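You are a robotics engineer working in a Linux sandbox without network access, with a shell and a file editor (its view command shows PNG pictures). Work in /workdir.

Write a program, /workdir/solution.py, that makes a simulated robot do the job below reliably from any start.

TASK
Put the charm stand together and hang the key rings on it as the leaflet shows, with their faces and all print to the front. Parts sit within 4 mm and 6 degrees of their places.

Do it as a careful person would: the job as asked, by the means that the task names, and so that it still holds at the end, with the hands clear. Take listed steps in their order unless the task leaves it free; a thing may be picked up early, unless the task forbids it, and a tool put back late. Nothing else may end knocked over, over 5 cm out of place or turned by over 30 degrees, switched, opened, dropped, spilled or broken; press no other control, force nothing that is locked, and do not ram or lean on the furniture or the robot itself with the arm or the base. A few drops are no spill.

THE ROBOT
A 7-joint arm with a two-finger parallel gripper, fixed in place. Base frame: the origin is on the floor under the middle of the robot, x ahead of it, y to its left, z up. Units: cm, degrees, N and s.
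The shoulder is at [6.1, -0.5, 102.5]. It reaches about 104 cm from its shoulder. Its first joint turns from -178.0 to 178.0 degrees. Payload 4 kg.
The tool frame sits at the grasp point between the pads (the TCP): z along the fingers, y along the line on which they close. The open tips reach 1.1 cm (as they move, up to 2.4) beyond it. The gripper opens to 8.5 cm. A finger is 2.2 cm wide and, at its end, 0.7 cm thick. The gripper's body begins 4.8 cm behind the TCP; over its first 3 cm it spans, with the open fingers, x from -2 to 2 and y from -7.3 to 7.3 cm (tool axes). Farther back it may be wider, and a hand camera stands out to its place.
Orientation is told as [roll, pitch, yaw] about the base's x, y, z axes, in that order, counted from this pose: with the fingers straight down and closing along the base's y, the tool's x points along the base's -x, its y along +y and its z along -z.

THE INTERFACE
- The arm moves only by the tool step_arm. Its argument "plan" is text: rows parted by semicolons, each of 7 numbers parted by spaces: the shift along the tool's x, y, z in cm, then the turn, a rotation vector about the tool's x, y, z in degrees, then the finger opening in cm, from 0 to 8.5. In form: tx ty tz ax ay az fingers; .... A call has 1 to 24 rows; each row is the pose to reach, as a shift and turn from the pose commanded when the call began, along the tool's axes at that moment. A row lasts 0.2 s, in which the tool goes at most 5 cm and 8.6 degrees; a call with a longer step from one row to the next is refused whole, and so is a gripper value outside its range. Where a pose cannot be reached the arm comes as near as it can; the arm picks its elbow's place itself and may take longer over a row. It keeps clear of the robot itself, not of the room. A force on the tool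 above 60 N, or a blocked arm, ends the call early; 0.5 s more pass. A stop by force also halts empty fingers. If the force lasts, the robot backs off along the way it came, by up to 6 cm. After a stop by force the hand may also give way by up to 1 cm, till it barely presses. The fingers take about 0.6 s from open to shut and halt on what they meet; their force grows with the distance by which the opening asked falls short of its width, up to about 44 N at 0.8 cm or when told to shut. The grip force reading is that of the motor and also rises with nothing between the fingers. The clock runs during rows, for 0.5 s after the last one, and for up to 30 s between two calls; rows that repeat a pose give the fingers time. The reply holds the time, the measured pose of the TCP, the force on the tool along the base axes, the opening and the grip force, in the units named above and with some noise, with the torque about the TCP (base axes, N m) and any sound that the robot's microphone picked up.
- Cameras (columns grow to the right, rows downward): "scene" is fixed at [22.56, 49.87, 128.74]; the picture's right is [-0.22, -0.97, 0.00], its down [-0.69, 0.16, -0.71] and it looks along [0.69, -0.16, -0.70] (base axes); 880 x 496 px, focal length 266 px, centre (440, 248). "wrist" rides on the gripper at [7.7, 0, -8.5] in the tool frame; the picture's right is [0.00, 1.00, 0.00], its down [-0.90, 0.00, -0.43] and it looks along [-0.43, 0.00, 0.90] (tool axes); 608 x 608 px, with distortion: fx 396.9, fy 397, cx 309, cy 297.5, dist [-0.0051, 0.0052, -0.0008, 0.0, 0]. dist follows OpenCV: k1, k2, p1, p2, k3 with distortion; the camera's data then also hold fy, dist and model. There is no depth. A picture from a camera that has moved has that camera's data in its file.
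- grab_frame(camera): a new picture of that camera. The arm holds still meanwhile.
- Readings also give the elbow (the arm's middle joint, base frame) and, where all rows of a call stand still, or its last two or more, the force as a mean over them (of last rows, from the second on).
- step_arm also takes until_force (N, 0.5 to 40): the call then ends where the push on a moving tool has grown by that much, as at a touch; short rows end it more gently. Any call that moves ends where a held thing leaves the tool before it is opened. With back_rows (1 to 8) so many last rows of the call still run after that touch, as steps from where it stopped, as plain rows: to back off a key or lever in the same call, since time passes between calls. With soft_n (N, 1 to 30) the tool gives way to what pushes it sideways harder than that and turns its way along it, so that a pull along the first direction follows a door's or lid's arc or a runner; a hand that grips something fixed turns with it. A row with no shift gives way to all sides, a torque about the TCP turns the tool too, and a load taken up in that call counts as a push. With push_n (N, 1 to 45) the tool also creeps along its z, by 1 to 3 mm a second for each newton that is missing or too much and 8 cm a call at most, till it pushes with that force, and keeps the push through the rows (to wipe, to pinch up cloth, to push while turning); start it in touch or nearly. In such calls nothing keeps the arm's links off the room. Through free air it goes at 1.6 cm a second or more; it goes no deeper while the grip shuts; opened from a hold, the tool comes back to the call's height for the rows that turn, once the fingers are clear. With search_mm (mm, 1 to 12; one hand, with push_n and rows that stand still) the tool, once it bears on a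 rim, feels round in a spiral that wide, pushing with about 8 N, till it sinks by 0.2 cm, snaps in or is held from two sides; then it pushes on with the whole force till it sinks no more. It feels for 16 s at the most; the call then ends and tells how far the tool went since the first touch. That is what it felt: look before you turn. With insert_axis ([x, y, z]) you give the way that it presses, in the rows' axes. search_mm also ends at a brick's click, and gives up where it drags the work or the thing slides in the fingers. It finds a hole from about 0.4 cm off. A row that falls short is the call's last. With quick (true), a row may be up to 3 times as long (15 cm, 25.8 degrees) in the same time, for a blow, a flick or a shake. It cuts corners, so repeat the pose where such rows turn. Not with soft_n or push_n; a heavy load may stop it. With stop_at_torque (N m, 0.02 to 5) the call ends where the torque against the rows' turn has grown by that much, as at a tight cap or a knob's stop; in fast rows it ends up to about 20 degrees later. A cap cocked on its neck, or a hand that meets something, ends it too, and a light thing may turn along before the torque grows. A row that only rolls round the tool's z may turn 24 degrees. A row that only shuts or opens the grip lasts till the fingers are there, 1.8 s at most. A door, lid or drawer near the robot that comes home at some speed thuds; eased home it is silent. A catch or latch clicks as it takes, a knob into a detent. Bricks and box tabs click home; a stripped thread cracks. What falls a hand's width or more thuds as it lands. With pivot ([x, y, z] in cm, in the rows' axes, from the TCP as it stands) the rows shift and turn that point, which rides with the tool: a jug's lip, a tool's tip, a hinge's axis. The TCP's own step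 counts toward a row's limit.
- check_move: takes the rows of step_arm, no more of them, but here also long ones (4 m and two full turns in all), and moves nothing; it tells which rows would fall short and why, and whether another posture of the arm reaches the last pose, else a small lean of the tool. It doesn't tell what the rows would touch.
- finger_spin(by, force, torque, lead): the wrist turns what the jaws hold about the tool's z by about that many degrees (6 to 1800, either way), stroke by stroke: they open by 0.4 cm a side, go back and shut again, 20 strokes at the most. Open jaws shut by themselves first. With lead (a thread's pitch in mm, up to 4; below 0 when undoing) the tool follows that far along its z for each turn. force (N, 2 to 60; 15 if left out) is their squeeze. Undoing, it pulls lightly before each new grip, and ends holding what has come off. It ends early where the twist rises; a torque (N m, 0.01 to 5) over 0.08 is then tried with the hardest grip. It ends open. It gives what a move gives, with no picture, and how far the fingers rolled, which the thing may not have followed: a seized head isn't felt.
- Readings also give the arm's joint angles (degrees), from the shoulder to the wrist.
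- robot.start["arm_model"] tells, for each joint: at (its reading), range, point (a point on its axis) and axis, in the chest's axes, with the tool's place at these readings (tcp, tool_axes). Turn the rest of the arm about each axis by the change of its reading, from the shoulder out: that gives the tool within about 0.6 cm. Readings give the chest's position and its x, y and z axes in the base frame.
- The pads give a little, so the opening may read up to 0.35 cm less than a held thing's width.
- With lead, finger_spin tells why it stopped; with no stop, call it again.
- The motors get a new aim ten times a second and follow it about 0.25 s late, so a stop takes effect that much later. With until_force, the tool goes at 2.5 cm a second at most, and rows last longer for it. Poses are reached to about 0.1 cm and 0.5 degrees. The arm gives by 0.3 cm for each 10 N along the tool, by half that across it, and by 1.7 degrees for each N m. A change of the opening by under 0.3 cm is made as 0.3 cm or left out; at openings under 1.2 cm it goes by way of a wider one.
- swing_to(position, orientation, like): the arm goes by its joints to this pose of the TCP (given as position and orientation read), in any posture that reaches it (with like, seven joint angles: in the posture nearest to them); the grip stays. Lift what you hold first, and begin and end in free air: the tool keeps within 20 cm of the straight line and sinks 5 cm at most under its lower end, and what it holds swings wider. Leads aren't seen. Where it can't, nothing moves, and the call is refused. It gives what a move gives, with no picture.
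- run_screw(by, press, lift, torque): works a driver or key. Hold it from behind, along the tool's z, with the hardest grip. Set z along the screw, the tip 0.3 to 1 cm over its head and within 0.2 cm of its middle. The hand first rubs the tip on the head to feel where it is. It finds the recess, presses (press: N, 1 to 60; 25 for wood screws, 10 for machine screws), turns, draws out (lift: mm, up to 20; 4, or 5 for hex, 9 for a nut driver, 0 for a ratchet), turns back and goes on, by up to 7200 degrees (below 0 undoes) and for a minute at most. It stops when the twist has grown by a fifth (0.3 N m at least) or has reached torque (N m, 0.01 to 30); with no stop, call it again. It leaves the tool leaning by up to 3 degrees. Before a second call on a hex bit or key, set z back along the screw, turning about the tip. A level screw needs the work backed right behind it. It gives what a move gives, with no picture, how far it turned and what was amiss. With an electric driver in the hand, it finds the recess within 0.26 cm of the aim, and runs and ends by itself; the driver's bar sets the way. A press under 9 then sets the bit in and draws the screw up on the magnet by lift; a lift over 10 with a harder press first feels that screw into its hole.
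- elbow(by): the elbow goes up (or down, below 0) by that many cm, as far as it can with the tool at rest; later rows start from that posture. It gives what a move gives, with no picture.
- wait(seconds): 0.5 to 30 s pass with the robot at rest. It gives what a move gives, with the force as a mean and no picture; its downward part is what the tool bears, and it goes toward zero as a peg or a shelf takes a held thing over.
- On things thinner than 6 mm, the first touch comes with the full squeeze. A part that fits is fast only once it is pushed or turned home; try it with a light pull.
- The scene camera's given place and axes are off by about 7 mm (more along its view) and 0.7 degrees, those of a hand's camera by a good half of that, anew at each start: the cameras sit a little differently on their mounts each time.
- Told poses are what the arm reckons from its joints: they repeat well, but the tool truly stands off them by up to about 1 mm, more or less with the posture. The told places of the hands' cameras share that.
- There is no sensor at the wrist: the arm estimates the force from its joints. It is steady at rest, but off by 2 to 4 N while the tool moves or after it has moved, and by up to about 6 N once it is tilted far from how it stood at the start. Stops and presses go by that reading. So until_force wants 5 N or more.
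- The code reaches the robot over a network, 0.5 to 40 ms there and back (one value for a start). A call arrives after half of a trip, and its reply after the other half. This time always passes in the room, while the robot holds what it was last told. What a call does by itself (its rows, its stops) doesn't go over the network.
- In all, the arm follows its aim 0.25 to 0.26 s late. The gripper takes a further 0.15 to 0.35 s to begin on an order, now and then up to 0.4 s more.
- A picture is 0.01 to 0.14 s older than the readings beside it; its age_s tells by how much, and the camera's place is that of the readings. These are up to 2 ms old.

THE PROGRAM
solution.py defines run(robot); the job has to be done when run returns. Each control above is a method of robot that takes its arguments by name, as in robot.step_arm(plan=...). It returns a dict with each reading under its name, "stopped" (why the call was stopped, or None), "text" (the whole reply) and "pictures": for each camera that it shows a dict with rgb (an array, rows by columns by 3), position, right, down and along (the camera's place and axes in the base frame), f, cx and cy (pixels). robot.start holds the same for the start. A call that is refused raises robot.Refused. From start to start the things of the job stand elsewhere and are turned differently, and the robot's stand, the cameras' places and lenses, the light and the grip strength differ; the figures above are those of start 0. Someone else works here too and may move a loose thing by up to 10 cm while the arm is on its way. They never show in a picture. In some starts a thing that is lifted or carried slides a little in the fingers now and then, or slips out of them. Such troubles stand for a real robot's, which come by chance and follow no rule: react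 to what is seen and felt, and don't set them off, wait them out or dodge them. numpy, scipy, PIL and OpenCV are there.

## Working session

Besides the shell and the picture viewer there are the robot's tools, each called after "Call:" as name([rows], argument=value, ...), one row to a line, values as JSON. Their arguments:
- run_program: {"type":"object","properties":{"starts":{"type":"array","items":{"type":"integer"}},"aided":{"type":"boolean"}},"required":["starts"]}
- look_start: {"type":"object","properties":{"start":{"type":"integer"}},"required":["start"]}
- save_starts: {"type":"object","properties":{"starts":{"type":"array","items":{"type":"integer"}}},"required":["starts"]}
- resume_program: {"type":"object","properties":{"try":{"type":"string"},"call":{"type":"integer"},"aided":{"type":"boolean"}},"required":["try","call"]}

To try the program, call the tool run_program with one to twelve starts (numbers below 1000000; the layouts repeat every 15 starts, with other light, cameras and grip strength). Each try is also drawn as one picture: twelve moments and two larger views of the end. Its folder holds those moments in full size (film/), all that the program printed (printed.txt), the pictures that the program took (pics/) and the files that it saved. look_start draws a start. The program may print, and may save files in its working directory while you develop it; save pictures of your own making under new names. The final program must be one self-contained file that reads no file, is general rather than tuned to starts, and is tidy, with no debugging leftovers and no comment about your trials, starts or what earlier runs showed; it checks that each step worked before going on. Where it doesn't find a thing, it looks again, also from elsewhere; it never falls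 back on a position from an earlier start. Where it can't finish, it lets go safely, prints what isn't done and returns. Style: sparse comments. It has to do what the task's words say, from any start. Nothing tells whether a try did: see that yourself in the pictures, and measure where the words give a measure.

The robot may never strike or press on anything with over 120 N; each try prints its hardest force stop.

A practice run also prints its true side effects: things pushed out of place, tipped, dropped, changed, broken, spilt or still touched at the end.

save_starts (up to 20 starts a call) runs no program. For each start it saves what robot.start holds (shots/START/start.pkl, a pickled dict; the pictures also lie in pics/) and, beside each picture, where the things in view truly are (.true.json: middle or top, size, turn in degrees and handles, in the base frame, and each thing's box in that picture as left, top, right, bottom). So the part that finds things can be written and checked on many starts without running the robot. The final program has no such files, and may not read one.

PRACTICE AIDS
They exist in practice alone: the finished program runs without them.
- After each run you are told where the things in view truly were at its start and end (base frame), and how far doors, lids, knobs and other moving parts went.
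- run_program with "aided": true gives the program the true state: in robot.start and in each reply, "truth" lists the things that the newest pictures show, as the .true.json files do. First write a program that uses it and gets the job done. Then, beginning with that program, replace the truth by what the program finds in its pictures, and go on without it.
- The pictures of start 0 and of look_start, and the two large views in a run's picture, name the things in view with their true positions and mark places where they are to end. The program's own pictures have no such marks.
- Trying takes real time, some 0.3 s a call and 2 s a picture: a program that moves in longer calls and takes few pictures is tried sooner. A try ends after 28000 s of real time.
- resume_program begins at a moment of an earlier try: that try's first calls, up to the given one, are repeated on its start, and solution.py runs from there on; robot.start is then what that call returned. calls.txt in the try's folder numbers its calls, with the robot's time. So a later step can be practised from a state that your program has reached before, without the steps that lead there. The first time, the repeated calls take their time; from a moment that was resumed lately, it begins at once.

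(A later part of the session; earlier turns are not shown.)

```bash
cd /workdir; cat dev/src/d_arm.py dev/src/e_world.py dev/src/e2_ways.py
```

```text
# ---------------------------------------------------------------- the arm

SHOULDER = np.array([6.0, 0.0, 102.5])
WRIST_BACK, UPPER_ARM, FOREARM = 31.0, 42.08, 31.43
REACH = (24.8, 72.0)
LENS = frame((7.7, 0, -8.45), np.array([[0, -0.9027, -0.4303], [1, 0, 0], [0, -0.4303, 0.9027]]))


def aim(p, azimuth, tilt):
    """Tool frame at p: fingers leaning by `tilt` from straight down towards `azimuth`, camera uppermost."""
    return frame(p, turn(Z * azimuth) @ turn(Y * (180 - tilt)) @ np.diag([-1.0, -1.0, 1.0]))


def aim_eye(eye, azimuth, tilt):
    T = aim((0, 0, 0), azimuth, tilt)
    return frame(eye - carry(T, LENS[:3, 3])) @ T


def bearing(p):
    return np.degrees(np.arctan2(p[1] - SHOULDER[1], p[0] - SHOULDER[0]))


def reach_margin(T):
    """By how much (cm) the arm, elbow up, can take that tool frame; below 0 if it can't."""
    wrist = T[:3, 3] - WRIST_BACK * T[:3, 2] - SHOULDER
    d = norm(wrist)
    way = wrist / d
    up = Z - way * way[2]
    a = np.arccos(np.clip((d * d + FOREARM ** 2 - UPPER_ARM ** 2) / (2 * d * FOREARM), -1, 1))
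    bend = np.degrees(np.arccos((way * np.cos(a) - up / norm(up) * np.sin(a)) @ T[:3, 2]))
    return min(REACH[1] - d, d - REACH[0], (112 - bend) / 3)


def between(A, B, t):
    return A @ nudge(gap(A, B) * t)


class Chain:
    """The arm's joints, to foresee the postures that a path leads to."""

    def __init__(self, start):
        model = start['arm_model']
        chest = frame(start['chest position'], np.array(start['chest axes']).T)
        self.at, self.range = np.array(model['at']), np.array(model['range'])
        self.points, self.axes = carry(chest, model['point']), np.array(model['axis']) @ chest[:3, :3].T
        self.tool = chest @ frame(model['tcp'], np.array(model['tool_axes']).T)

    def pose(self, q):
        G, points, axes = np.eye(4), [], []
        for p, axis, angle in zip(self.points, self.axes, q - self.at):
            points.append(carry(G, p))
            axes.append(G[:3, :3] @ axis)
            R = turn(axis * angle)
            G = G @ frame(p - R @ p, R)
        return G @ self.tool, np.array(points), np.array(axes)

    def follow(self, q, poses):
        """Joint angles and points at each pose, as the joints move the least."""
        angles, joints = [], []
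        for goal in poses:
            T, points, axes = self.pose(q)
            J = np.r_[np.cross(axes, T[:3, 3] - points).T / 100, axes.T]
            error = np.r_[(goal[:3, 3] - T[:3, 3]) / 100, np.radians(turn_of(goal[:3, :3] @ T[:3, :3].T))]
            q = q + np.degrees(J.T @ np.linalg.solve(J @ J.T + 1e-4 * np.eye(6), error))
            angles.append(q)
            joints.append(points)
        return np.array(angles), np.array(joints)

    def posture(self, T, side):
        """Joint angles for T with the elbow up (0) or some way to the left (1) or right (-1)."""
        q = np.array([bearing(T[:3, 3]) + 60 * side, 40 * abs(side), 70 * side, 95, -40 * side, 60, 10 * side])
        return self.follow(q, [between(self.pose(q)[0], T, min(t, 1)) for t in np.arange(0.1, 1.4, 0.1)])[0][-1]


class Arm:
    """Moves and pictures. `T` is where the tool truly is by the camera's reckoning."""

    def __init__(self, robot):
        self.robot, self.chain = robot, Chain(robot.start)
        self.parent, self.root, self.seat = None, self, np.eye(4)
        self.mount, self.lens, self.bias, self.cast = np.eye(4), None, np.eye(4), np.ones(3, np.float32)
        self.note(robot.start)
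        self.grip = min(self.width, 8.5)

    def note(self, reading):
        self.told = tool_frame(reading)
        self.aimed = self.told
        self.width = reading['width']
        self.force = np.array(reading['ft_force'], float)
        self.q, self.text = np.array(reading['joint angles'], float), reading['text']
        return reading

    @property
    def T(self):
        return self.told @ self.bias

    def rows(self, poses, free=True, **options):
        """Rows count from the pose last aimed at; in free air that reckoning is drawn towards the readings."""
        plan = '; '.join(' '.join('%.3f' % v for v in (*gap(self.aimed @ self.bias, T), self.grip)) for T in poses)
        reading = self.note(self.robot.step_arm(plan=plan, **options))
        aimed = poses[-1] @ inv(self.bias)
        d = gap(aimed, self.told)
        if not (reading['stopped'] or 'push_n' in options or 'out of reach' in self.text):
            resting = free and len(poses) > 2 and np.allclose(poses[-1], poses[-3])
            self.aimed = between(aimed, self.told, resting * (0.3 if norm(d[:3]) < 0.15 and norm(d[3:]) < 0.55 else 0.9))
        return reading

    def trace(self, waypoints, step, angle):
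        """Rows along the waypoints, starting and ending gently."""
        points = [self.aimed @ self.bias, *waypoints]
        gaps = [gap(A, B) for A, B in zip(points, points[1:])]
        ends = np.r_[0, np.cumsum([max(norm(d[:3]) / step, norm(d[3:]) / angle, 1e-6) for d in gaps])]
        pace = np.ones(1)
        while pace.sum() < ends[-1]:
            i = np.arange(len(pace) + 1)
            pace = np.minimum(1.0, 0.4 * (1 + np.minimum(i, i[::-1])))
        out = []
        for s in np.cumsum(pace) / pace.sum() * ends[-1]:
            k = min(np.searchsorted(ends, s, 'right'), len(gaps)) - 1
            out.append(points[k] @ nudge(gaps[k] * (s - ends[k]) / (ends[k + 1] - ends[k])))
        return out

    def move(self, *waypoints, step=4.0, angle=7.0, rest=2, free=True, **options):
        """True if the move ran to its end."""
        poses = self.trace(waypoints, step, angle)
        poses += poses[-1:] * rest
        while poses:
            count = len(poses) if len(poses) <= 22 else min(22, len(poses) - 4)
            part, poses = poses[:count], poses[count:]
            d = gap(self.aimed @ self.bias, part[0])
            if norm(d[:3]) > 4.9 or norm(d[3:]) > 8.5:
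                part.insert(0, part[0] @ nudge(gap(part[0], self.aimed @ self.bias) / 2))
            if self.rows(part, free, **options)['stopped'] or norm(gap(self.T, part[-1])[:3]) > 2.5:
                return False
        return True

    def fingers(self, opening):
        self.grip = opening
        self.rows([self.aimed @ self.bias] * 3, free=False)

    def swing(self, T, posture):
        orientation = Rotation.from_matrix(T[:3, :3] @ DOWNWARD).as_euler('xyz', degrees=True).tolist()
        self.note(self.robot.swing_to(position=T[:3, 3].tolist(), orientation=orientation, like=posture.tolist()))

    def picture(self):
        view = View(self.robot.grab_frame(camera='wrist')['pictures']['wrist'], self.told, self.width, self.mount)
        view.cast = self.cast
        if self.lens is not None:
            view.tool = view.cam @ inv(self.lens)
            view.remount(self.mount)
            self.bias = inv(self.told) @ view.tool
        return view


# ---------------------------------------------------------------- the table and what is on it

class Thing:
    """A shape whose frame is kept relative to what carries it."""

    def __init__(self, name, shape, local=None, parent=None, colour=None):
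        self.name, self.shape, self.local, self.parent, self.colour = name, shape, local, parent, colour

    @property
    def T(self):
        return self.local if self.parent is None else self.parent.T @ self.local

    @property
    def root(self):
        return self if self.parent is None else self.parent.root

    @property
    def known(self):
        return self.root.T is not None

    @property
    def seat(self):
        """Its frame within its root's."""
        return np.eye(4) if self.parent is None else self.parent.seat @ self.local

    def put(self, T, parent=None):
        self.parent, self.local = parent, T if parent is None else inv(parent.T) @ T


class World:
    def __init__(self):
        self.things = []

    def add(self, *args, **options):
        self.things.append(Thing(*args, **options))
        return self.things[-1]

    def family(self, root):
        return [t for t in self.things if t.root is root]

    def whole(self, root):
        """The shape of a thing with all that it carries."""
        return group([(t.shape, t.seat) for t in self.family(root)])

    def solids(self, without=()):
        return [(t.T, t.shape.boxes) for t in self.things if t not in without and t.known]


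def distances(solids, P, r):
    """How far spheres are from the solids and the table, up to 4 cm."""
    least = np.minimum(P[..., 2] - r - TABLE, 4.0)
    for T, boxes in solids:
        lo, hi = (boxes[:, 0] - boxes[:, 1]).min(0), (boxes[:, 0] + boxes[:, 1]).max(0)
        near = norm(P - carry(T, (lo + hi) / 2)) - r - norm(hi - lo) / 2 < least
        if near.any():
            least[near] = np.minimum(least[near], box_distance(P[near], T, boxes) - (r + 0 * least)[near])
    return least


def clearance(solids, balls, poses):
    """For each pose, the least distance of the spheres, given in the tool's frame."""
    return distances(solids, np.array([carry(T, balls[:, :3]) for T in poses]), balls[:, 3]).min(1)


def path_poses(waypoints, step=1.0):
    poses = [waypoints[0]]
    for A, B in zip(waypoints, waypoints[1:]):
        d = gap(A, B)
        count = int(np.ceil((norm(d[:3]) + 0.25 * norm(d[3:])) / step + 1e-6))
        poses += [A @ nudge(d * (i + 1) / count) for i in range(count)]
    return poses


def raised(T, z):
    """T lifted to that height, and drawn in if the arm's reach asks for it."""
    T = shift(z=max(0, z - T[2, 3])) @ T
    for _ in range(30):
        wrist = T[:3, 3] - WRIST_BACK * T[:3, 2] - SHOULDER
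        if norm(wrist) < REACH[1]:
            break
        T = frame(-heading(bearing(wrist + SHOULDER))) @ T
    return T


def span(poses):
    """The way gone at each pose, a degree counting as a quarter of a centimetre."""
    steps = [gap(A, B) for A, B in zip(poses, poses[1:])]
    return np.cumsum([0] + [norm(d[:3]) + 0.25 * norm(d[3:]) for d in steps])


def route(solids, balls, start, goal, margin=2.5):
    """Waypoints from start to goal that keep clear and within reach."""
    options = [[goal]]
    for out, back in itertools.product((0, 7), repeat=2):
        first, last = start @ shift(z=-out), goal @ shift(z=-back)
        for z in np.arange(min(first[2, 3], last[2, 3]), 124, 4):
            A, B = raised(first, z), raised(last, z)
            middle = between(A, B, 0.5)
            outward = heading(bearing(middle[:3, 3]))
            options += [[first, A, frame(outward * d) @ middle, B, last, goal] for d in (0, -7, 7, -14)]
    ends = 0.8 * clearance(solids, balls, [start, goal]) - 0.05
    reach = min(0, reach_margin(start), reach_margin(goal)) - 0.3
    best = -np.inf, None
    for waypoints in sorted(options, key=lambda option: span([start, *option])[-1]):
        if min(map(reach_margin, path_poses([start, *waypoints], 6))) < reach:
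            continue
        poses = path_poses([start, *waypoints], 2)
        gone = span(poses)
        need = np.minimum(margin, np.minimum(ends[0] + 0.15 * gone, ends[1] + 0.15 * (gone[-1] - gone)))
        spare = (clearance(solids, balls, poses) - need).min()
        if spare >= 0:
            return waypoints
        best = max(best, (spare, waypoints), key=lambda b: b[0])
    if best[0] < -1.2:
        raise Trouble('there is no clear way for the arm')
    return best[1]


# ---------------------------------------------------------------- ways to take and set a part

STANDOFF = 7.0
LOOSE = 1.5


def pinch(point, azimuth, tilt, width, inset):
    """Tool frame whose pads, at that opening, meet `point` at `inset` behind their tips."""
    return aim(point, azimuth, tilt) @ shift(z=inset - tip_reach(width))


def low_pinch(floor, azimuth, tilt, width, inset):
    """A pinch on the z axis whose lowest corner is at `floor`."""
    height = floor + inset * np.cos(np.radians(tilt)) + 0.95 * np.sin(np.radians(tilt))
    return pinch(Z * height, azimuth, tilt, width, inset)


class Way:
    """A grasp, in the part's frame, and the part's frames within the base's on its way in.

    The hand comes from `standoff` and closes at `take`, which differs from the grasp where the reach is short."""

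    def __init__(self, grasp, width, play, path, cost, standoff=None, askew=0):
        self.grasp, self.width, self.opening, self.path, self.cost = grasp, width, width + play, path, cost
        self.squeeze, self.release = 0, min(play, 0.9) if width < 3 or width > 4 else 0.4
        self.take = grasp @ frame(R=turn(X * askew))
        self.standoff = self.take @ shift(z=-STANDOFF) if standoff is None else standoff

    def taking(self, start):
        standoff, take = start @ self.standoff, start @ self.take
        return [standoff, between(standoff, take, 0.5), take, shift(z=3.5) @ take]

    def setting(self, base):
        placed = [base @ T @ self.grasp for T in self.path]
        return placed + [placed[-1] @ shift(z=-STANDOFF)]

    def merit(self, shape, start, base, solids):
        """Above 0 if the hand can do it; grows with the room and the reach that are left."""
        taking, setting = self.taking(start), self.setting(base)
        reach = min(map(reach_margin, taking + setting))
        own = (box_distance(carry(self.grasp, BODY_BALLS[:, :3]), np.eye(4), shape.boxes) - BODY_BALLS[:, 3]).min()
        if reach < 0 or own < 0.3:
            return min(reach, own - 0.3) - 0.3
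        wide = hand_balls(self.opening)
        margin = min(1.5, reach, clearance(solids, wide[PAD_BALLS:], taking).min(),
                     clearance(solids, wide[:PAD_BALLS], taking).min() * 8 + 1,
                     clearance(solids, hand_balls(self.width + 0.4)[PAD_BALLS:], setting).min())
        return margin if margin < 0 else margin / (1 + self.cost)


def from_above(grasp, seat, depth):
    hover = shift(z=depth + LOOSE) @ seat
    return [hover @ frame(-4 * grasp[:3, 2]), hover, seat]


def onto_peg(seat, lean):
    """The ring passes the peg's head on its axis, and then sinks onto it."""
    ring = seat @ shift(z=RING_Z)
    steps = [(-5.5, HANG + 1.0), (-2.4, HANG), (-0.2, HANG), (0, 0.1)]
    return [ring @ frame((0, y, z), turn(X * lean)) @ shift(z=-RING_Z) for y, z in steps]


def ways(shape, seat):
    if shape is PANEL:
        for (tilt, height), askew in itertools.product(((50, 7.5), (60, 8.5), (40, 10.5)), (0, -2, 2, -4, 4, -6, 6, -8, 8)):
            grasp = pinch((0, -3.0, height), 90, tilt, 2 * HALF, 1.3)
            yield Way(grasp, 2 * HALF, 2.0, from_above(grasp, seat, TAB), abs(tilt - 50) / 40 + askew ** 2, None, askew)
    elif shape is RAIL or shape is HEADER:
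        for azimuth, tilt in itertools.product((0, 180), (10, 18, 26, 34, 42, 50)):
            grasp = low_pinch(1.6 if shape is RAIL else HEADER_TOP - 3.0, azimuth, tilt, 2 * HALF, 1.0)
            yield Way(grasp, 2 * HALF, 1.2, from_above(grasp, seat, 2 * NOTCH), abs(tilt - 28) / 40)
    elif shape is TAG:
        for tilt in (30, 40, 50):
            grasp = low_pinch(2.1, 90, tilt, 5.0, 1.0)
            yield Way(grasp, 5.0, 1.4, from_above(grasp, seat, TAG_DEPTH), abs(tilt - 40) / 40)
    elif shape is DISH:
        for tilt, azimuth, spin in itertools.product((25, 35, 45, 55, 65), range(-75, 91, 15), range(30, 121, 15)):
            grasp = low_pinch(RECESS_DEPTH + 0.3, azimuth, tilt, 2 * DISH_R, 0.7)
            path = from_above(grasp, seat @ frame(R=turn(Z * (spin - azimuth))), RECESS_DEPTH)
            yield Way(grasp, 2 * DISH_R, 1.6, path, abs(tilt - 33) / 40 + abs(spin - 80) / 100 + abs(azimuth - 10) / 300)
    else:
        for tilt, hanging in itertools.product((42, 36, 30, 25, 20, 17, 14, 11, 8), (42, 36, 30)):
            grasp, lean = shift(y=-0.4) @ low_pinch(1.3, 90, tilt, CHARM_WIDTH, 0.7), max(0, hanging - tilt)
            yield Way(grasp, CHARM_WIDTH, 1.0, onto_peg(seat, lean), lean / 30, shift(z=6) @ grasp)
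```

```bash
cd /workdir; cat dev/src/e3_drag.py dev/src/f_job.py
```

```text
# ---------------------------------------------------------------- sliding the base round
# One finger goes into a slot, the other outside the base's end.

WALL, WALL_OPENING, WALL_DEPTH = 1.82, 2.5, 0.55
WALL_GRASPS = [pinch((end * (13.5 - WALL / 2), 2.5, BASE_TOP), azimuth, 10, WALL, WALL_DEPTH)
               for end in (-1, 1) for azimuth in (90, -90)]


class Slides:
    """The cheapest ways to slide the base to each place (yaw, x, y) of a grid round where it is."""

    def __init__(self, base, solids):
        self.solids, self.maps, self.middle = solids, {}, base[:2, 3]
        span = np.arange(-15.0, 15.1)
        self.places = np.stack(np.meshgrid(yaw_of(base) + np.arange(0, 360, 5), base[0, 3] + span, base[1, 3] + span,
                                           indexing='ij'), -1)
        feet = [carry(T, boxes[:, 0] + boxes[:, 1] * (x, y, -1)) for T, boxes in [*solids, (base, BASE.boxes)]
                for x in (-1, 1) for y in (-1, 1)]
        self.fence = ConvexHull(np.concatenate(feet)[:, :2]).equations
        self.room = self.base_room(self.places)
        self.start = (0, len(span) // 2, len(span) // 2)
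        self.least = min(0.7, self.room[self.start] - 0.05)
        toll = np.array([self.toll(self.places, grasp, self.room) for grasp in WALL_GRASPS])
        node = np.arange(toll.size).reshape(toll.shape)
        links = [(node, np.roll(node, 1, 1), 1.3)] + [(node, np.roll(node, k, 0), 0) for k in (1, 2)]
        links += [(node[:, :, 1:], node[:, :, :-1], 1), (node[..., 1:], node[..., :-1], 1),
                  (node[:, :, 1:, 1:], node[:, :, :-1, :-1], 1.4), (node[:, :, 1:, :-1], node[:, :, :-1, 1:], 1.4)]
        edges = []
        for a, b, length in links:
            both = toll.flat[a.ravel()] + toll.flat[b.ravel()]
            cost = both * length / 2 if length else both + 30
            edges.append(np.c_[a.ravel(), b.ravel(), cost][np.isfinite(cost)])
        a, b, cost = np.concatenate(edges).T
        graph = sparse.csr_matrix((cost, (a.astype(int), b.astype(int))), (toll.size, toll.size))
        cost, self.before, _ = dijkstra(graph, False, node[(slice(None), *self.start)], True, min_only=True)
        self.costs = cost.reshape(toll.shape)

    @staticmethod
    def spot(places, p):
        """Where a point of the base comes to, as x + iy."""
        return places[..., 1] + 1j * places[..., 2] + np.exp(1j * np.radians(places[..., 0])) * (p[0] + 1j * p[1])

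    def distance(self, places, p):
        level = round(p[2])
        if level not in self.maps:
            grid = self.middle + np.moveaxis(np.mgrid[-45:45:0.4, -45:45:0.4], 0, -1)
            P = np.dstack([grid, np.full(grid.shape[:2], TABLE + level)])
            self.maps[level] = np.min([box_distance(P, T, boxes) for T, boxes in self.solids], 0)
            if level <= 1:
                inside = -(grid @ self.fence[:, :2].T + self.fence[:, 2]).max(2)
                self.maps[level] = np.minimum(self.maps[level], inside + 4)
        at = (self.spot(places, p) - self.middle @ (1, 1j) + 45.2 + 45.2j) / 0.4
        return self.maps[level][at.real.astype(int).clip(0, 224), at.imag.astype(int).clip(0, 224)]

    def base_room(self, places):
        rim = [(x, y, 1) for x in np.linspace(-13.5, 13.5, 19) for y in (-8.5, 8.5)]
        rim += [(x, y, 1) for x in (-13.5, 13.5) for y in np.linspace(-7, 7, 10)]
        return np.min([self.distance(places, p) for p in rim], 0)

    def toll(self, places, grasp, room):
        """The cost of a centimetre there with that grasp; infinite where it can't be."""
        balls = [(0, y, z, r) for z, side, r in ((0.5, 1.8, 1.2), (-3, 3.5, 1.8), (-6.5, 5, 2.1)) for y in (-side, side)]
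        balls += [(0, 0, -z, 4) for z in (10, 14, 18, 22)] + [(8.2, 0, -9.6, 2), (-4.9, 0, -10, 2), (5.7, 0, -15, 5)]
        hand = np.min([self.distance(places, carry(grasp, b[:3])) - b[3] for b in balls], 0)
        wrist = self.spot(places, carry(grasp, -WRIST_BACK * Z)) - SHOULDER[:2] @ (1, 1j)
        facing = self.spot(places * (1, 0, 0), grasp[:3, 0])
        free = (room > self.least) & (hand > 0.6) & (np.abs(wrist) < REACH[1] - 1)
        free &= np.abs(np.angle(facing / wrist, deg=True)) < 140
        return np.where(free, 1 + (2 / np.maximum(np.minimum(room, hand), 0.4)) ** 2, np.inf)

    def goals(self, count):
        """Grid indices of places with the front half to the robot, from where the top can be reached."""
        radial = self.spot(self.places, (0, 0)) - SHOULDER[:2] @ (1, 1j)
        skew = wrap(self.places[..., 0] + 90 - np.angle(radial, deg=True))
        top = self.spot(self.places, (-22, 6.6)) - SHOULDER[:2] @ (1, 1j)
        cost = 0.15 * self.costs.min(0) + ((skew - 38) / 6) ** 2 + np.maximum(np.abs(top) - 62, 0) ** 2
        cost += 8 * np.maximum(2.5 - self.room, 0) + np.maximum(58 - np.abs(radial), 0) ** 2
        for _ in range(count):
            best = np.unravel_index(cost.argmin(), cost.shape)
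            if np.isfinite(cost[best]):
                yield best
                d = self.places - self.places[best]
                cost[np.hypot(norm(d[..., 1:]), wrap(d[..., 0]) / 3) < 3.5] = np.inf

    def frame(self, index):
        yaw, x, y = self.places[index]
        return flat(x, y, yaw)

    def legs(self, goal):
        """For each grasp on the way to the goal: that grasp and the base's frames."""
        nodes = [np.ravel_multi_index((self.costs[(slice(None), *goal)].argmin(), *goal), self.costs.shape)]
        while self.before[nodes[0]] >= 0:
            nodes.insert(0, self.before[nodes[0]])
        legs = []
        for mode, cells in itertools.groupby(zip(*np.unravel_index(nodes, self.costs.shape)), lambda cell: cell[0]):
            path = np.array([self.places[cell[1:]] for cell in cells])
            path[:, 0] = np.unwrap(path[:, 0], period=360)
            for _ in range(3):
                path[1:-1] = (path[:-2] + 2 * path[1:-1] + path[2:]) / 4
            if len(path) > 1:
                legs.append((WALL_GRASPS[mode], [flat(x, y, yaw) for yaw, x, y in path]))
        return legs


# ---------------------------------------------------------------- the job

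LOOKOUTS = [(55, 42, 124, 35), (30, 36, 122, 25), (30, 60, 126, 42), (8, 62, 126, 42), (0, 45, 122, 32)]
CHARM_COLOURS = ('orange', 'yellow', 'green', 'blue')


def lookout(azimuth, radius, height, tilt):
    return aim_eye(SHOULDER * (1, 1, 0) + heading(azimuth) * radius + Z * height, azimuth, tilt)


class Job:
    def __init__(self, robot):
        self.arm, self.world = Arm(robot), World()
        add = self.world.add
        self.base = add('base', BASE)
        self.panel_block, self.board_block = add('panel holder', PANEL_BLOCK), add('rail holder', BOARD_BLOCK)
        self.tag_block, self.rack = add('tag holder', TAG_BLOCK), add('key ring holder', RACK)
        self.panels = [add('side panel', PANEL, T, self.panel_block) for T in PANEL_SEATS]
        self.boards = [add(name, shape, T, self.board_block) for name, shape, T in
                       zip(('rail', 'rail', 'header'), (RAIL, RAIL, HEADER), BOARD_SEATS)]
        self.tag = add('price tag', TAG, TAG_SEAT, self.tag_block)
        self.dishes = [add(colour + ' dish', DISH, colour=colour) for colour in ('pink', 'green')]
        self.charms = [add('key ring', CHARM, shift(x, y, 0.4), self.rack) for x, y in RACK_SLOTS]
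        self.leaflet = add('leaflet', LEAFLET)
        self.pots = [add('pot', POT, colour=colour) for colour in ('red', 'teal')]
        self.load = None

    # ---- seeing

    def find(self, root, plan):
        shape, rest, yaws, where = self.world.whole(root), flat(0, 0, 0), range(0, 360, 3), 1.0
        if root is self.leaflet:
            rest, yaws, where = LEAFLET_REST, range(-120, 0, 2), norm(plan.grid - SHOULDER[:2]) > 72
        elif root.colour:
            tint = plan.mean(TABLE + root.shape.P[0, 2], lambda v, uv: v.sample(uv, tinted(v, root.colour, 0.3)))
            P = np.dstack([plan.grid, np.full(tint.shape, TABLE + 2)])
            others = self.world.solids([root])
            yaws, where = [0], (cv2.blur(tint, (11, 11)) > 0.4) & (distances(others, P, 0) > 1)
        guesses = plan.guesses(shape, rest, yaws, 6, where)
        if root in (self.rack, self.tag_block):
            guesses = [T for T in both_ways(guesses) if T[:3, 1] @ (T[:3, 3] - SHOULDER) > 0]
        if root is self.leaflet:
            guesses = [T @ shift(x) for T in guesses for x in (-3, 0, 3)]
        return best_fit(plan.views, shape, guesses, 0.5)

    def sort_charms(self, views):
        """Two key rings of each colour, told by the order of their hues."""
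        hues = []
        for charm in self.charms:
            P = carry(charm.T, list(itertools.product((-1.4, -1.1, -0.8, 0.8, 1.1, 1.4), (-0.2, 0, 0.2), (2, 2.4, 2.8))))
            colours = np.concatenate([v.sample(uv)[v.open_at(uv)] for v, uv in [(v, v.project(P)) for v in views]])
            hue, strength, _ = cv2.cvtColor(colours[None] / 255, cv2.COLOR_RGB2HSV)[0].T
            hues.append(np.median((hue[strength >= np.median(strength)] + 30) % 360))
        for rank, i in enumerate(np.argsort(hues)):
            self.charms[i].colour = CHARM_COLOURS[rank // 2]
            self.charms[i].name = self.charms[i].colour + ' key ring'
        print('hues', np.round(hues), [c.colour for c in self.charms])

    def survey(self):
        arm = self.arm
        arm.move(raised(arm.T, 116))
        home = lookout(bearing(arm.T[:3, 3]), 45, 128, 30)
        arm.swing(home, arm.chain.posture(home, 0))
        views = []
        for spot in LOOKOUTS:
            arm.move(lookout(*spot), rest=4)
            views.append(arm.picture())
        arm.mount, arm.lens = calibrate(views)
        plan = Plan(views)
        for thing in self.world.things:
            if thing.parent is None:
                thing.local = self.find(thing, plan)
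                print(thing.name, None if thing.local is None else (thing.T[:3, 3].round(2), round(yaw_of(thing.T), 1)))
        self.sort_charms(views)
        arm.picture()

    def look(self, root, view=None, spread=(0.7, 0.7, 0.15, 0.1, 0.1, 2)):
        """Updates where a thing stands, with all that it carries."""
        view = view or self.arm.picture()
        T, fit = settle([view], self.world.whole(root), root.T, spread, others=self.world.solids(self.world.family(root)))
        print('look', root.name, gap(root.T, T).round(2), round(fit.share, 2), fit.seen)
        root.local = T
        return view

    def look_at_load(self, view):
        part = self.load
        T, fit = settle([view], part.shape, view.tool @ part.local, (0.3, 0.03, 0.3, 0.2, 2, 0.2), (6, 4, 2.5, 2),
                        axes=view.tool)
        local = inv(view.tool) @ T
        print('load', gap(np.eye(4), local @ inv(part.local)).round(2), round(fit.share, 2), fit.seen, fit.doubt.round(2)[::2])
        part.local = local

    # ---- planning

    def steps(self):
        """The leaflet's steps: the parts that may be used, and the place."""
        steps = [(self.panels, place) for place in PANEL_PLACES]
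        steps += [([self.boards[i]], place) for i, place in zip((1, 0, 2), BOARD_PLACES)]
        steps += [([dish], DISH_PLACES[dish.colour]) for dish in self.dishes] + [([self.tag], TAG_PLACE)]
        return steps + [([c for c in self.charms if c.colour == colour], place) for colour, place in CHARM_PLACES]

    def best_way(self, parts, place):
        best = -np.inf, None, None
        for part in parts:
            if part.parent is not self.base:
                solids = self.world.solids([part])
                for way in sorted(ways(part.shape, place), key=lambda way: way.cost):
                    if best[0] < 1.5 / (1 + way.cost):
                        merit = way.merit(part.shape, part.T, self.base.T, solids)
                        best = max(best, (merit, part, way), key=lambda option: option[0])
        return best

    def prospects(self, base):
        """The merit of each step if the base stood there."""
        saved = [(t, t.parent, t.local) for t in self.world.things]
        self.base.local, merits = base, []
        for parts, place in self.steps():
            value, part, way = self.best_way(parts, place)
            part.parent, part.local = self.base, place
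            merits.append(value)
        for thing, parent, local in saved:
            thing.parent, thing.local = parent, local
        return np.array(merits)

    # ---- moving

    def route(self, start, goal, load=None, grasp=None):
        balls = hand_balls(max(self.arm.width, self.arm.grip))
        if load is not None:
            P = carry(load.local if grasp is None else inv(grasp), load.shape.outline)
            balls = np.r_[balls, np.c_[P, 0 * P[:, 0]]]
        return route(self.world.solids([load]), balls, start, goal)

    def travel(self, goal):
        if not self.arm.move(*self.route(self.arm.T, goal, self.load), rest=3):
            raise Trouble('the arm was stopped on its way')

    def ease(self, q, waypoints):
        """1 if the arm can follow the waypoints from that posture well off its limits and the things; less if not."""
        chain = self.arm.chain
        angles, joints = chain.follow(q, path_poses(waypoints, 3))
        limits = np.minimum(angles - chain.range[:, 0], chain.range[:, 1] - angles)[:, [0, 1, 2, 4, 5, 6]].min()
        forearm = np.array([joints[:, 3] * t + joints[:, 5] * (1 - t) for t in np.linspace(0, 1, 8)])
        room = distances(self.world.solids(), forearm, 5.5).min()
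        return min(1, limits / 15, room / 3, (joints[:, 3, 2].min() - 95) / 12)

    def limber(self, waypoints):
        """Changes the arm's posture if the waypoints ahead ask for it."""
        arm = self.arm
        now = self.ease(arm.q, [arm.T, *self.route(arm.T, waypoints[0]), *waypoints])
        if now < 1:
            home = lookout(bearing(arm.T[:3, 3]), 45, 128, 30)
            path = [home, *self.route(home, waypoints[0]), *waypoints]
            postures = [arm.chain.posture(home, side) for side in (0, 0.6, -0.6, 1, -1, 1.3, -1.3)]
            eases = [self.ease(q, path) for q in postures]
            print('ease', round(now, 2), np.round(eases, 2))
            if max(eases) > now + 0.1:
                self.travel(home)
                arm.swing(home, postures[np.argmax(eases)])

    # ---- the base

    def turn_base(self):
        """Slides the base round till its front is towards the robot and all its places can be reached."""
        for _ in range(6):
            slides = Slides(self.base.T, self.world.solids([self.base]))
            goals = list(slides.goals(6))
            worth = [np.minimum(self.prospects(slides.frame(goal)), 0.6).sum() - 0.05 * i for i, goal in enumerate(goals)]
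            goal = goals[np.argmax(worth)]
            legs = slides.legs(goal)
            print('slide', np.round(worth, 2), [len(p) for _, p in legs])
            if not legs or np.minimum(self.prospects(self.base.T), 0.6).sum() > max(worth) - 0.1:
                return
            self.slide(*legs[0])

    def slide(self, grasp, path):
        arm, base = self.arm, self.base
        outward = np.sign(grasp[0, 3])
        arm.grip = WALL_OPENING
        hover = shift(z=5) @ grasp
        self.limber([path[0] @ hover] + [T @ grasp for T in path] + [path[-1] @ hover])
        self.travel(base.T @ hover)
        self.look(base)
        entry = shift(outward * ((WALL_OPENING - WALL) / 2 - 0.13)) @ grasp
        arm.move(base.T @ shift(z=WALL_DEPTH + 0.8) @ entry, step=2)
        self.look(base)
        arm.move(base.T @ shift(z=WALL_DEPTH + 0.5) @ entry)
        print('down', arm.move(base.T @ entry, step=0.4, until_force=10), gap(base.T @ entry, arm.T).round(2))
        arm.fingers(0)
        arm.picture()
        print('slid', arm.move(*[T @ grasp for T in path[1:]], step=1.0, angle=3))
        base.local = arm.T @ inv(grasp)
        arm.grip = WALL + 0.4
        arm.fingers(WALL + 0.4)
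        arm.move(shift(z=5) @ arm.T, step=1.5)
        self.look(base)

    # ---- the parts

    def take(self, part, way):
        arm = self.arm
        arm.grip = way.opening
        self.travel(part.T @ way.standoff)
        view = self.look(part.root)
        standoff, _, take, _ = way.taking(part.T)
        print('approach', arm.move(standoff, take @ shift(z=0), step=1.5, until_force=12), gap(take, arm.T).round(2))
        arm.fingers(way.squeeze)
        d = gap(np.eye(4), inv(arm.T) @ part.T @ way.take)
        print('held', d.round(2), arm.width)
        part.parent, part.local, self.load = arm, nudge(d * (1, 0, 1, 0, 1, 0)) @ inv(way.grasp), part
        arm.move(shift(z=3.5) @ arm.T, step=1.0, until_force=25)
        self.look_at_load(arm.picture())

    def holding(self, T):
        """The tool's frame that brings the load to T in the base's frame."""
        return self.base.T @ T @ inv(self.load.local)

    def seat(self, part, way):
        arm, place = self.arm, way.path[-1]
        self.travel(self.holding(way.path[0]))
        self.look_at_load(self.look(self.base))
        arm.move(self.holding(way.path[1]), step=1.5)
        self.look_at_load(self.look(self.base))

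    def lower(self, part, way):
        arm, place = self.arm, way.path[-1]
        depth = gap(place, way.path[1])[2] - LOOSE
        arm.move(self.holding(shift(z=depth + 0.15) @ place), step=0.7)
        for _ in range(4):
            arm.move(self.holding(shift(z=-0.3) @ place), step=0.4, until_force=6, free=False)
            off = gap(self.base.T @ place, part.T)
            print('off', off.round(2))
            if off[2] < 0.25:
                break
            arm.rows([arm.T] * 2, push_n=10, search_mm=3, insert_axis=(arm.T[:3, :3].T @ -Z).round(4).tolist())
            off = gap(self.base.T @ place, part.T)
            print('off', off.round(2))
            if off[2] < 0.25:
                break

    def release(self, part, way):
        arm, place = self.arm, way.path[-1]
        arm.fingers(way.width + way.release)
        part.parent, part.local, self.load = self.base, place, None
        arm.move(arm.T @ shift(z=-STANDOFF), step=1.5)
        view = self.look(self.base)
        T, fit = settle([view], part.shape, part.T, (0.3, 0.3, 0.3, 2, 2, 2), others=self.world.solids([part]))
        print('placed', gap(part.T, T).round(2), round(fit.share, 2), fit.seen)

    def hang(self, part, way):
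        arm = self.arm
        for T in way.path[2:]:
            print('hang', arm.move(self.holding(T), step=0.8, until_force=8), gap(self.base.T @ T, part.T).round(2))
        arm.picture()

    def fetch(self, parts, place):
        merit, part, way = self.best_way(parts, place)
        print('STEP', part.name, round(merit, 2), 'tilt', round(np.degrees(np.arccos(-way.grasp[2, 2]))))
        taking, setting = way.taking(part.T), way.setting(self.base.T)
        self.limber([*taking, *self.route(taking[-1], setting[0], part, way.grasp), *setting])
        self.take(part, way)
        self.seat(part, way)
        return part, way

    def do(self, parts, place):
        part, way = self.fetch(parts, place)
        (self.hang if part.shape is CHARM else self.lower)(part, way)
        self.release(part, way)
```

```bash
cd /workdir; cat dev/build.py dev/devtail.py dev/m1.py dev/x5.py dev/x6.py dev/t1.py; ls runs runs/016 | head -60
```

```text
import sys,glob,base64
args=sys.argv[1:]
src=''.join(open(f).read() for f in sorted(glob.glob('/workdir/dev/src/*.py'),key=lambda f:f.split('/')[-1].replace('2_','z').replace('3_','zz')))
if args and args[0]!='final':
    if args[0]!='-': src+='\n'+open(args[0]).read()
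    src+='\nSTATE=%r\n'%(base64.b64encode(open(args[1],'rb').read()) if len(args)>1 else None)
    src+=open('/workdir/dev/devtail.py').read()
open('/workdir/solution.py','w').write(src)
compile(src,'s','exec')

# DEV ONLY
import pickle as _pk, time as _tm
class _Log:
    def __init__(s, r):
        if 'arm_model' not in r.start: r.start.update(_pk.loads(_b64.b64decode(STATE))['start'])
        s._r=r; s.start=r.start; s.Refused=r.Refused; s.log=[('start',{},r.start)]
    def __getattr__(s, n):
        f=getattr(s._r,n)
        def g(**k):
            r=f(**k); s.log.append((n,k,r))
            if n!='grab_frame' and n!='check_move':
                ex=[l for l in r['text'].split('\n') if not l.startswith(('mean f','joints allow','time','position','orientation','ft_','width','grasp_f','joint','elbow','chest'))]
                open('calls.log','a').write('  #%d %s%s t=%.0f p=%s w=%.2f F=%s q=%s %s'%(len(s.log)-1,n[:5],''.join(' %s=%s'%(a,b) for a,b in k.items() if a not in('plan','insert_axis','position','orientation','like','pivot')),r['time'],r['position'],r['width'],[round(x) for x in r['ft_force']],[int(a) for a in r['joint angles']] if n=='swing_to' or k.get('plan','').count(';')>9 else '',' | '.join(ex))+'\n')
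            return r
        return g
_run=run
def run(robot):
    global LOG
    LOG=_Log(robot)
    try: _run(LOG)
    finally: _pk.dump(LOG.log,open('log.pkl','wb'))
def print(*a):
    t=' '.join(str(x) for x in a); open('calls.log','a').write(t+'\n')
np.set_printoptions(suppress=True,linewidth=200,legacy='1.25')
import base64 as _b64
def save(job,name):
    th=job.world.things; ix=lambda t: None if t is None else (th.index(t) if t in th else 'arm')
    a=job.arm
    st=dict(things=[(t.name,t.local,ix(t.parent),t.colour) for t in th],arm=(a.mount,a.lens,a.bias,a.cast,a.grip),load=ix(job.load),extra=getattr(job,'extra',None),start={k:v for k,v in LOG.start.items() if k in('arm_model',)})
    _pk.dump(st,open(name+'.pkl','wb')); print('SAVED',name,'at call',len(LOG.log)-1)
def restore(job,st=None):
    st=st or _pk.loads(_b64.b64decode(STATE)); th=job.world.things; a=job.arm
    while len(th)<len(st['things']): job.world.add('pot',POT)
    ob=lambda i: None if i is None else (a if i=='arm' else th[i])
    for t,(n,l,p,c) in zip(th,st['things']): t.name,t.local,t.parent,t.colour=n,l,ob(p),c
    a.mount,a.lens,a.bias,a.cast,a.grip=st['arm']; job.load=ob(st['load']); job.extra=st['extra']
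import sys,pickle,glob,json,time
sys.path.insert(0,'/workdir/dev')
for _f in sorted(glob.glob('/workdir/dev/src/*.py'),key=lambda f:f.split('/')[-1].replace('2_','z').replace('3_','zz')): exec(compile(open(_f).read(),_f,'exec'))
np.set_printoptions(suppress=True,linewidth=200)
from PIL import Image
def load(run,i,mount=None): return View(pickle.load(open(f'/workdir/runs/{run}/v{i}.pkl','rb'))['pictures']['wrist'],np.eye(4),8.5,mount)
def edge_offsets(items,shape,reach=2.5):
    rows={}
    for v,T,others in items:
        i,found,n,w,_=find_edges(v,shape,T,reach,others)
        if not len(i): continue
        f=lambda d:((v.project(carry(T,shape.P[i]+d))-found)*n).sum(1)
        r=f(0); J=np.stack([(f(e*1e-3)-r)*1e3 for e in np.eye(3)],1)
        for k,e in enumerate(shape.edge[i]): rows.setdefault(e,[]).append((*J[k],r[k],w[k]))
    for e in sorted(rows):
        a=np.array(rows[e]); J,r,w0=a[:,:3],a[:,3],a[:,4]; d=np.zeros(3)
        if w0.sum()<3: continue
        for s in (2,1,.7,.5,.5):
            w=w0/(1+((r+J@d)/s)**2)**2; H=J.T@(J*w[:,None])+np.eye(3)*30; d=-np.linalg.solve(H,J.T@(w*r))
        P=shape.P[shape.edge==e]; sd=np.sqrt(np.diag(np.linalg.inv(H)))
        print(e,'mid',P.mean(0).round(2),'dir',shape.T[shape.edge==e][0].round(1),'->',(P.mean(0)+d).round(3),'sd',sd.round(2),int(w.sum()))
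def draw(v,items,scale=2,crop=None,found=False):
    im=cv2.resize(v.rgb,None,fx=scale,fy=scale,interpolation=cv2.INTER_CUBIC)
    for shape,T,*o in items:
        i,fo,n,w,_=find_edges(v,shape,T,2.5,o[0] if o else ())
        uv=v.project(carry(T,shape.P[i]))
        for p,q,ww in zip(uv,fo,w):
            p=(p+.5)*scale-.5
            cv2.circle(im,(int(round(p[0])),int(round(p[1]))),1 if scale>1.4 else 0,(0,255,0) if ww>0 else (255,0,255),-1)
    if crop is not None:
        uv=np.concatenate([v.project(carry(T,s.P)) for s,T,*o in items]); lo=np.clip(uv.min(0)-crop,0,607)*scale; hi=np.clip(uv.max(0)+crop,0,608)*scale
        im=im[int(lo[1]):int(hi[1]),int(lo[0]):int(hi[0])]
    return im
def tile(ims,out='/workdir/pics/a.png',cols=2):
    h=max(i.shape[0] for i in ims); w=max(i.shape[1] for i in ims)
    ims=[np.pad(i,((0,h-i.shape[0]),(0,w-i.shape[1]),(0,0))) for i in ims]
    while len(ims)%cols: ims.append(ims[0]*0)
    Image.fromarray(np.vstack([np.hstack(ims[i:i+cols]) for i in range(0,len(ims),cols)])).save(out)
def small(v,n,label=None):
    im=cv2.resize(getattr(v,'rgb',v),(n,n),interpolation=cv2.INTER_AREA)
    if label is not None: cv2.putText(im,str(label),(3,15),0,.5,(255,255,0))
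    return im
def getlog(run): return pickle.load(open(glob.glob(f'/workdir/runs/{run}*/log.pkl')[0],'rb'))
def logviews(run,mount=None,lens=None):
    L=getlog(run); out={}; last=L[0][2]
    for i,(n,k,r) in enumerate(L):
        if n=='grab_frame' and k['camera']=='wrist':
            v=View(r['pictures']['wrist'],tool_frame(last),last['width'],mount); v.truth=r.get('truth'); out[i]=v
            if lens is not None: v.tool=v.cam@inv(lens); v.remount(mount)
        elif 'position' in r: last=r
    return out
class Dummy:
    def __init__(s,run): s.start=getlog(run)[0][2]
def getjob(run,name):
    j=Job(Dummy(run)); d={}; src=open('/workdir/dev/devtail.py').read(); exec(src[src.index('def restore'):],globals())
    restore(j,pickle.load(open(glob.glob(f'/workdir/runs/{run}*/{name}.pkl')[0],'rb')))
    return j,logviews(run,j.arm.mount,j.arm.lens)
RUNS={0:'005_start0',1:'005_start1/.',14:'007_start14',**{i:f'006_start{i}' for i in range(2,14)}}
RUNS[1]='005_start1'
def truth(i):
    T={}
    for c in ['scene','wrist']:
        for t in json.load(open(f'/workdir/shots/{i}/pics/000_{c}.true.json'))['things']: T[(t['name'],tuple(t['centre']))]=t
    return list(T.values())
def ortho(v,T,U,W,ur,wr,s=40,O=(0,0,0)):
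    u=np.arange(ur[0],ur[1],1/s); w=np.arange(wr[1],wr[0],-1/s)
    uv=v.project(carry(T,np.array(O)+u[None,:,None]*U+w[:,None,None]*W)).astype(np.float32)
    im=cv2.remap(v.rgb,uv[...,0],uv[...,1],cv2.INTER_CUBIC).copy()
    for a in np.arange(np.ceil(ur[0]),ur[1],1):
        for b in np.arange(np.ceil(wr[0]),wr[1],1):
            cv2.circle(im,(int(round((a-ur[0])*s)),int(round((wr[1]-b)*s))),1,(0,255,255),-1)
        cv2.putText(im,'%g'%a,(int((a-ur[0])*s)-5,im.shape[0]-3),0,.35,(0,255,0))
    for b in np.arange(np.ceil(wr[0]),wr[1],1): cv2.putText(im,'%g'%b,(0,int((wr[1]-b)*s)+4),0,.35,(0,255,0))
    return im
def layout(i):
    j=Job(Dummy(RUNS[i]))
    for t,l in zip(j.world.things,pickle.load(open(f'/workdir/dev/world{i}.pkl','rb'))): t.local=l
    for c,k in zip(j.charms,'orange orange green green yellow blue yellow blue'.split()): c.colour=k
    return j
def closest(j,part,balls,poses):
    best=(9,)
    for t in j.world.things:
        if t is part or not t.known: continue
        for k,T in enumerate(poses):
            d=box_distance(carry(T,balls[:,:3]),t.T,t.shape.boxes)-balls[:,3]; i=d.argmin()
            if d[i]<best[0]: best=(d[i].round(2),t.name,k,balls[i].round(1).tolist())
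    return best
def why(j,part,way):
    tk,st=way_poses(way,part.T,j.base.T)
    return 'reach %.1f %.1f'%(min(map(reach_margin,tk)),min(map(reach_margin,st))),closest(j,part,hand_balls(way.opening)[PAD_BALLS:],tk),closest(j,part,hand_balls(way.width+.4)[PAD_BALLS:],st),closest(j,part,hand_balls(way.opening)[:PAD_BALLS],tk)[:2],closest(j,part,hand_balls(way.width+.4)[:PAD_BALLS],st)[:2]
tilt_of=lambda T: round(np.degrees(np.arccos(-T[2,2])))
def track(run,lo=0,hi=9999):
    L=getlog(run); C=tool_frame(L[0][2])
    for i,(n,k,r) in enumerate(L[1:],1):
        if 'position' not in r: continue
        T=tool_frame(r)
        if n=='step_arm':
            rows=np.array([list(map(float,x.split())) for x in k['plan'].split(';')]); C=C@nudge(rows[-1][:6])
            d=gap(C,T)
            if lo<=i<=hi: print(i,len(rows),(C[:3,:3]@d[:3]).round(2),(C[:3,:3]@d[3:]).round(2),np.round(r['joint angles']).astype(int),r['stopped'] or '')
        if n!='step_arm' or r['stopped'] or 'push_n' in k or 'reach' in r['text']: C=T

def draw2(v,items,s=1):
    im=cv2.resize(v.rgb,None,fx=s,fy=s,interpolation=cv2.INTER_AREA if s<1 else cv2.INTER_CUBIC)
    for shape,T,*o in items:
        i,fo,n,w,_=find_edges(v,shape,T,2.5,o[0] if o else ()); uv=v.project(carry(T,shape.P[i])); m=np.abs(((uv-fo)*n).sum(1))
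        for p,ww,mm in zip(uv,w,m): cv2.circle(im,tuple(np.rint((p+.5)*s-.5).astype(int).tolist()),1 if s>.9 else 0,(0,255,0) if ww>0 and mm<1.5 else (255,0,0) if ww>0 else (255,0,255),-1)
    return im
def run(robot):
    j=Job(robot); restore(j); j.arm.picture()
    for k,(parts,place) in enumerate(j.steps()):
        if any(p.parent is j.base and np.allclose(p.local,place,atol=.3) for p in parts): continue
        j.do(parts,place); save(j,f's{k}')
        if k==LAST: break
LAST=2
def run(robot):
    j=Job(robot); j.survey(); j.turn_base(); j.do(*j.steps()[0]); j.do(*j.steps()[1])
    parts,place=j.steps()[2]
    part,way=j.fetch(parts,place); save(j,'hover')
    a=j.arm
    for err in [(0,0,0),(.12,0,0),(0,.12,0),(.12,-.12,0.4),(-.2,.15,-.6)]:
        E=nudge([err[0],err[1],0,0,0,err[2]])
        at=lambda z,x=0,y=0,w=0: j.holding(shift(z=z)@place@E@nudge([x,y,0,0,0,w]))
        a.move(at(3.3),step=1); print('ERR',err,gap(j.base.T@place,part.T).round(2))
        for amp in (.15,.3,.45,.6,.6,.8,.8,0):
            a.move(at(-.3),step=.4,until_force=6,free=False)
            off=gap(j.base.T@place,part.T); print('off',off.round(2))
            if off[2]<.2 or amp==0: break
            ph=np.linspace(0,2*np.pi,22)
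            a.rows([at(off[2]-.15,amp*np.sin(p),0,5*amp*np.sin(2*p)) for p in ph],free=False)
            print('wig',amp,gap(j.base.T@place,part.T).round(2))
        a.picture()
        a.move(at(4.5),step=.6); j.look_at_load(j.look(j.base))
exec(open('/workdir/dev/m1.py').read())
for i in map(int,sys.argv[1:]):
    t0=time.time()
    V=list(logviews(RUNS[i],np.load(f'dev/mount{i}.npy')).values()); tr=truth(i)
    g=lambda n,k=0:[t for t in tr if n in t['name']][k]
    F=lambda t:flat(*t['centre'][:2],t['yaw'])
    j=Job(Dummy(RUNS[i]))
    ref={j.base:F(g('base')),j.rack:F(g('orange'))@shift(9.3,3),j.panel_block:F(g('panel'))@shift(3.8),j.board_block:F(g('header'))@shift(y=-6),j.tag_block:F(g('tag')),j.dishes[0]:F(g('pink')),j.dishes[1]:F(g('green clay')),j.leaflet:np.load(f'dev/leaflet{i}.npy')}
    plan=Plan(V); s=f'{i}'
    for t,R in ref.items():
        T=j.find(t,plan); t.local=T
        if T is not None: s+=' [%.2f]'%settle(V,j.world.whole(t),T)[1].share
        if T is None: s+=f' {t.name}:NONE'
        else: d=gap(R,T); s+=f' {t.name[:5]}:{norm(d[:2]):.2f}'+(f'/{d[5]:.1f}' if t.shape is not DISH else '')
    for t in j.pots: t.local=j.find(t,plan); s+=' pot '+str(None if t.local is None else t.T[:2,3].round())
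    print(s,round(time.time()-t0),flush=True)
    pickle.dump([t.local for t in j.world.things],open(f'dev/world{i}.pkl','wb'))
runs:
002_start0
003_start3
004_start0
005_start0
005_start1
006_start10
006_start11
006_start12
006_start13
006_start2
006_start3
006_start4
006_start5
006_start6
006_start7
006_start8
006_start9
007_start14
008_start0
009_start0
010_start0
011_start0
012_start0
013_start1
014_start1
015_start1
016_start9ls: cannot access 'runs/016': No such file or directory
```

View /workdir/start0/pics/000_scene.png

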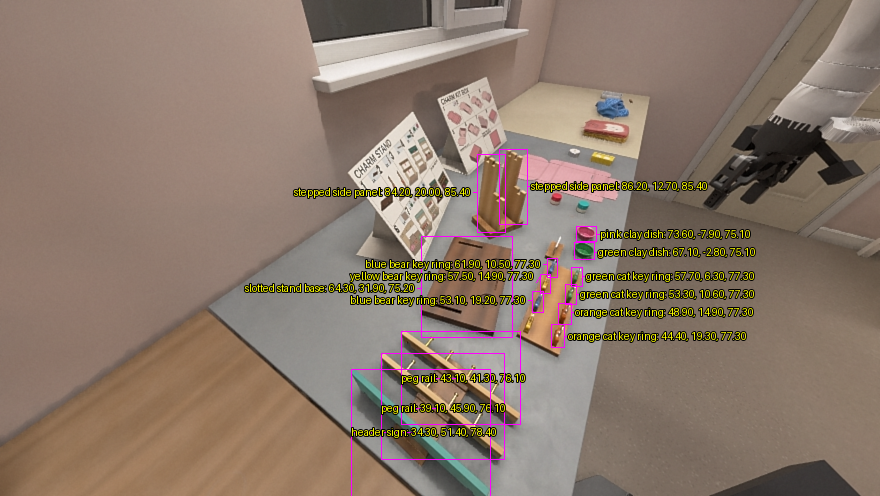

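```bash
cd /workdir; python3 dev/build.py dev/x6.py && echo ok
```

```text
ok
```

Call:
run_program(starts=[1])

```text
start 1: the program ran to its end; ended at 374 s after 142 calls; force stops 0; side effects: stand rail1 is still touched; picture: runs/017_start1/film.png
truly, at the start (base frame, cm): slotted stand base middle [62.4, 38.4, 75.2], turned 62.0 degrees; stepped side panel middle [73.6, 18.0, 85.4], turned -39.0 degrees; stepped side panel middle [79.6, 13.3, 85.4], turned -39.0 degrees; peg rail middle [32.8, 38.3, 76.1], turned 50.0 degrees; peg rail middle [28.2, 42.1, 76.1], turned 50.0 degrees; header sign middle [22.6, 46.8, 78.4], turned 50.0 degrees; price tag middle [57.2, 9.4, 76.5], turned -31.0 degrees; pink clay dish middle [73.6, 0.7, 75.1], turned -130.0 degrees; green clay dish middle [51.5, -0.5, 75.1], turned 35.0 degrees; orange cat key ring middle [32.0, 21.8, 77.3], turned -27.0 degrees; green cat key ring middle [48.5, 13.3, 77.3], turned -27.0 degrees; orange cat key ring middle [37.5, 19.0, 77.3], turned -27.0 degrees; green cat key ring middle [43.0, 16.1, 77.3], turned -27.0 degrees; blue bear key ring middle [40.3, 24.3, 77.3], turned -27.0 degrees; yellow bear key ring middle [45.8, 21.4, 77.3], turned -27.0 degrees; blue bear key ring middle [51.3, 18.6, 77.3], turned -27.0 degrees
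truly, at the end (base frame, cm): slotted stand base middle [60.6, 39.7, 75.2], turned -14.0 degrees; stepped side panel middle [50.5, 45.4, 85.4], turned -14.0 degrees; stepped side panel middle [72.2, 39.8, 85.4], turned -14.0 degrees; peg rail middle [32.8, 38.3, 76.1], turned 50.0 degrees; peg rail middle [60.3, 38.5, 90.6], turned -14.0 degrees; header sign middle [22.6, 46.8, 78.4], turned 50.0 degrees; price tag middle [57.2, 9.4, 76.5], turned -31.0 degrees; pink clay dish middle [73.6, 0.7, 75.1], turned -130.0 degrees; green clay dish middle [51.5, -0.5, 75.1], turned 35.0 degrees; orange cat key ring middle [32.0, 21.8, 77.3], turned -27.0 degrees; green cat key ring middle [48.5, 13.3, 77.3], turned -27.0 degrees; orange cat key ring middle [37.5, 19.0, 77.3], turned -27.0 degrees; green cat key ring middle [43.0, 16.1, 77.3], turned -27.0 degrees; blue bear key ring middle [40.3, 24.3, 77.3], turned -27.0 degrees; yellow bear key ring middle [45.8, 21.4, 77.3], turned -27.0 degrees; blue bear key ring middle [51.3, 18.6, 77.3], turned -27.0 degrees
```

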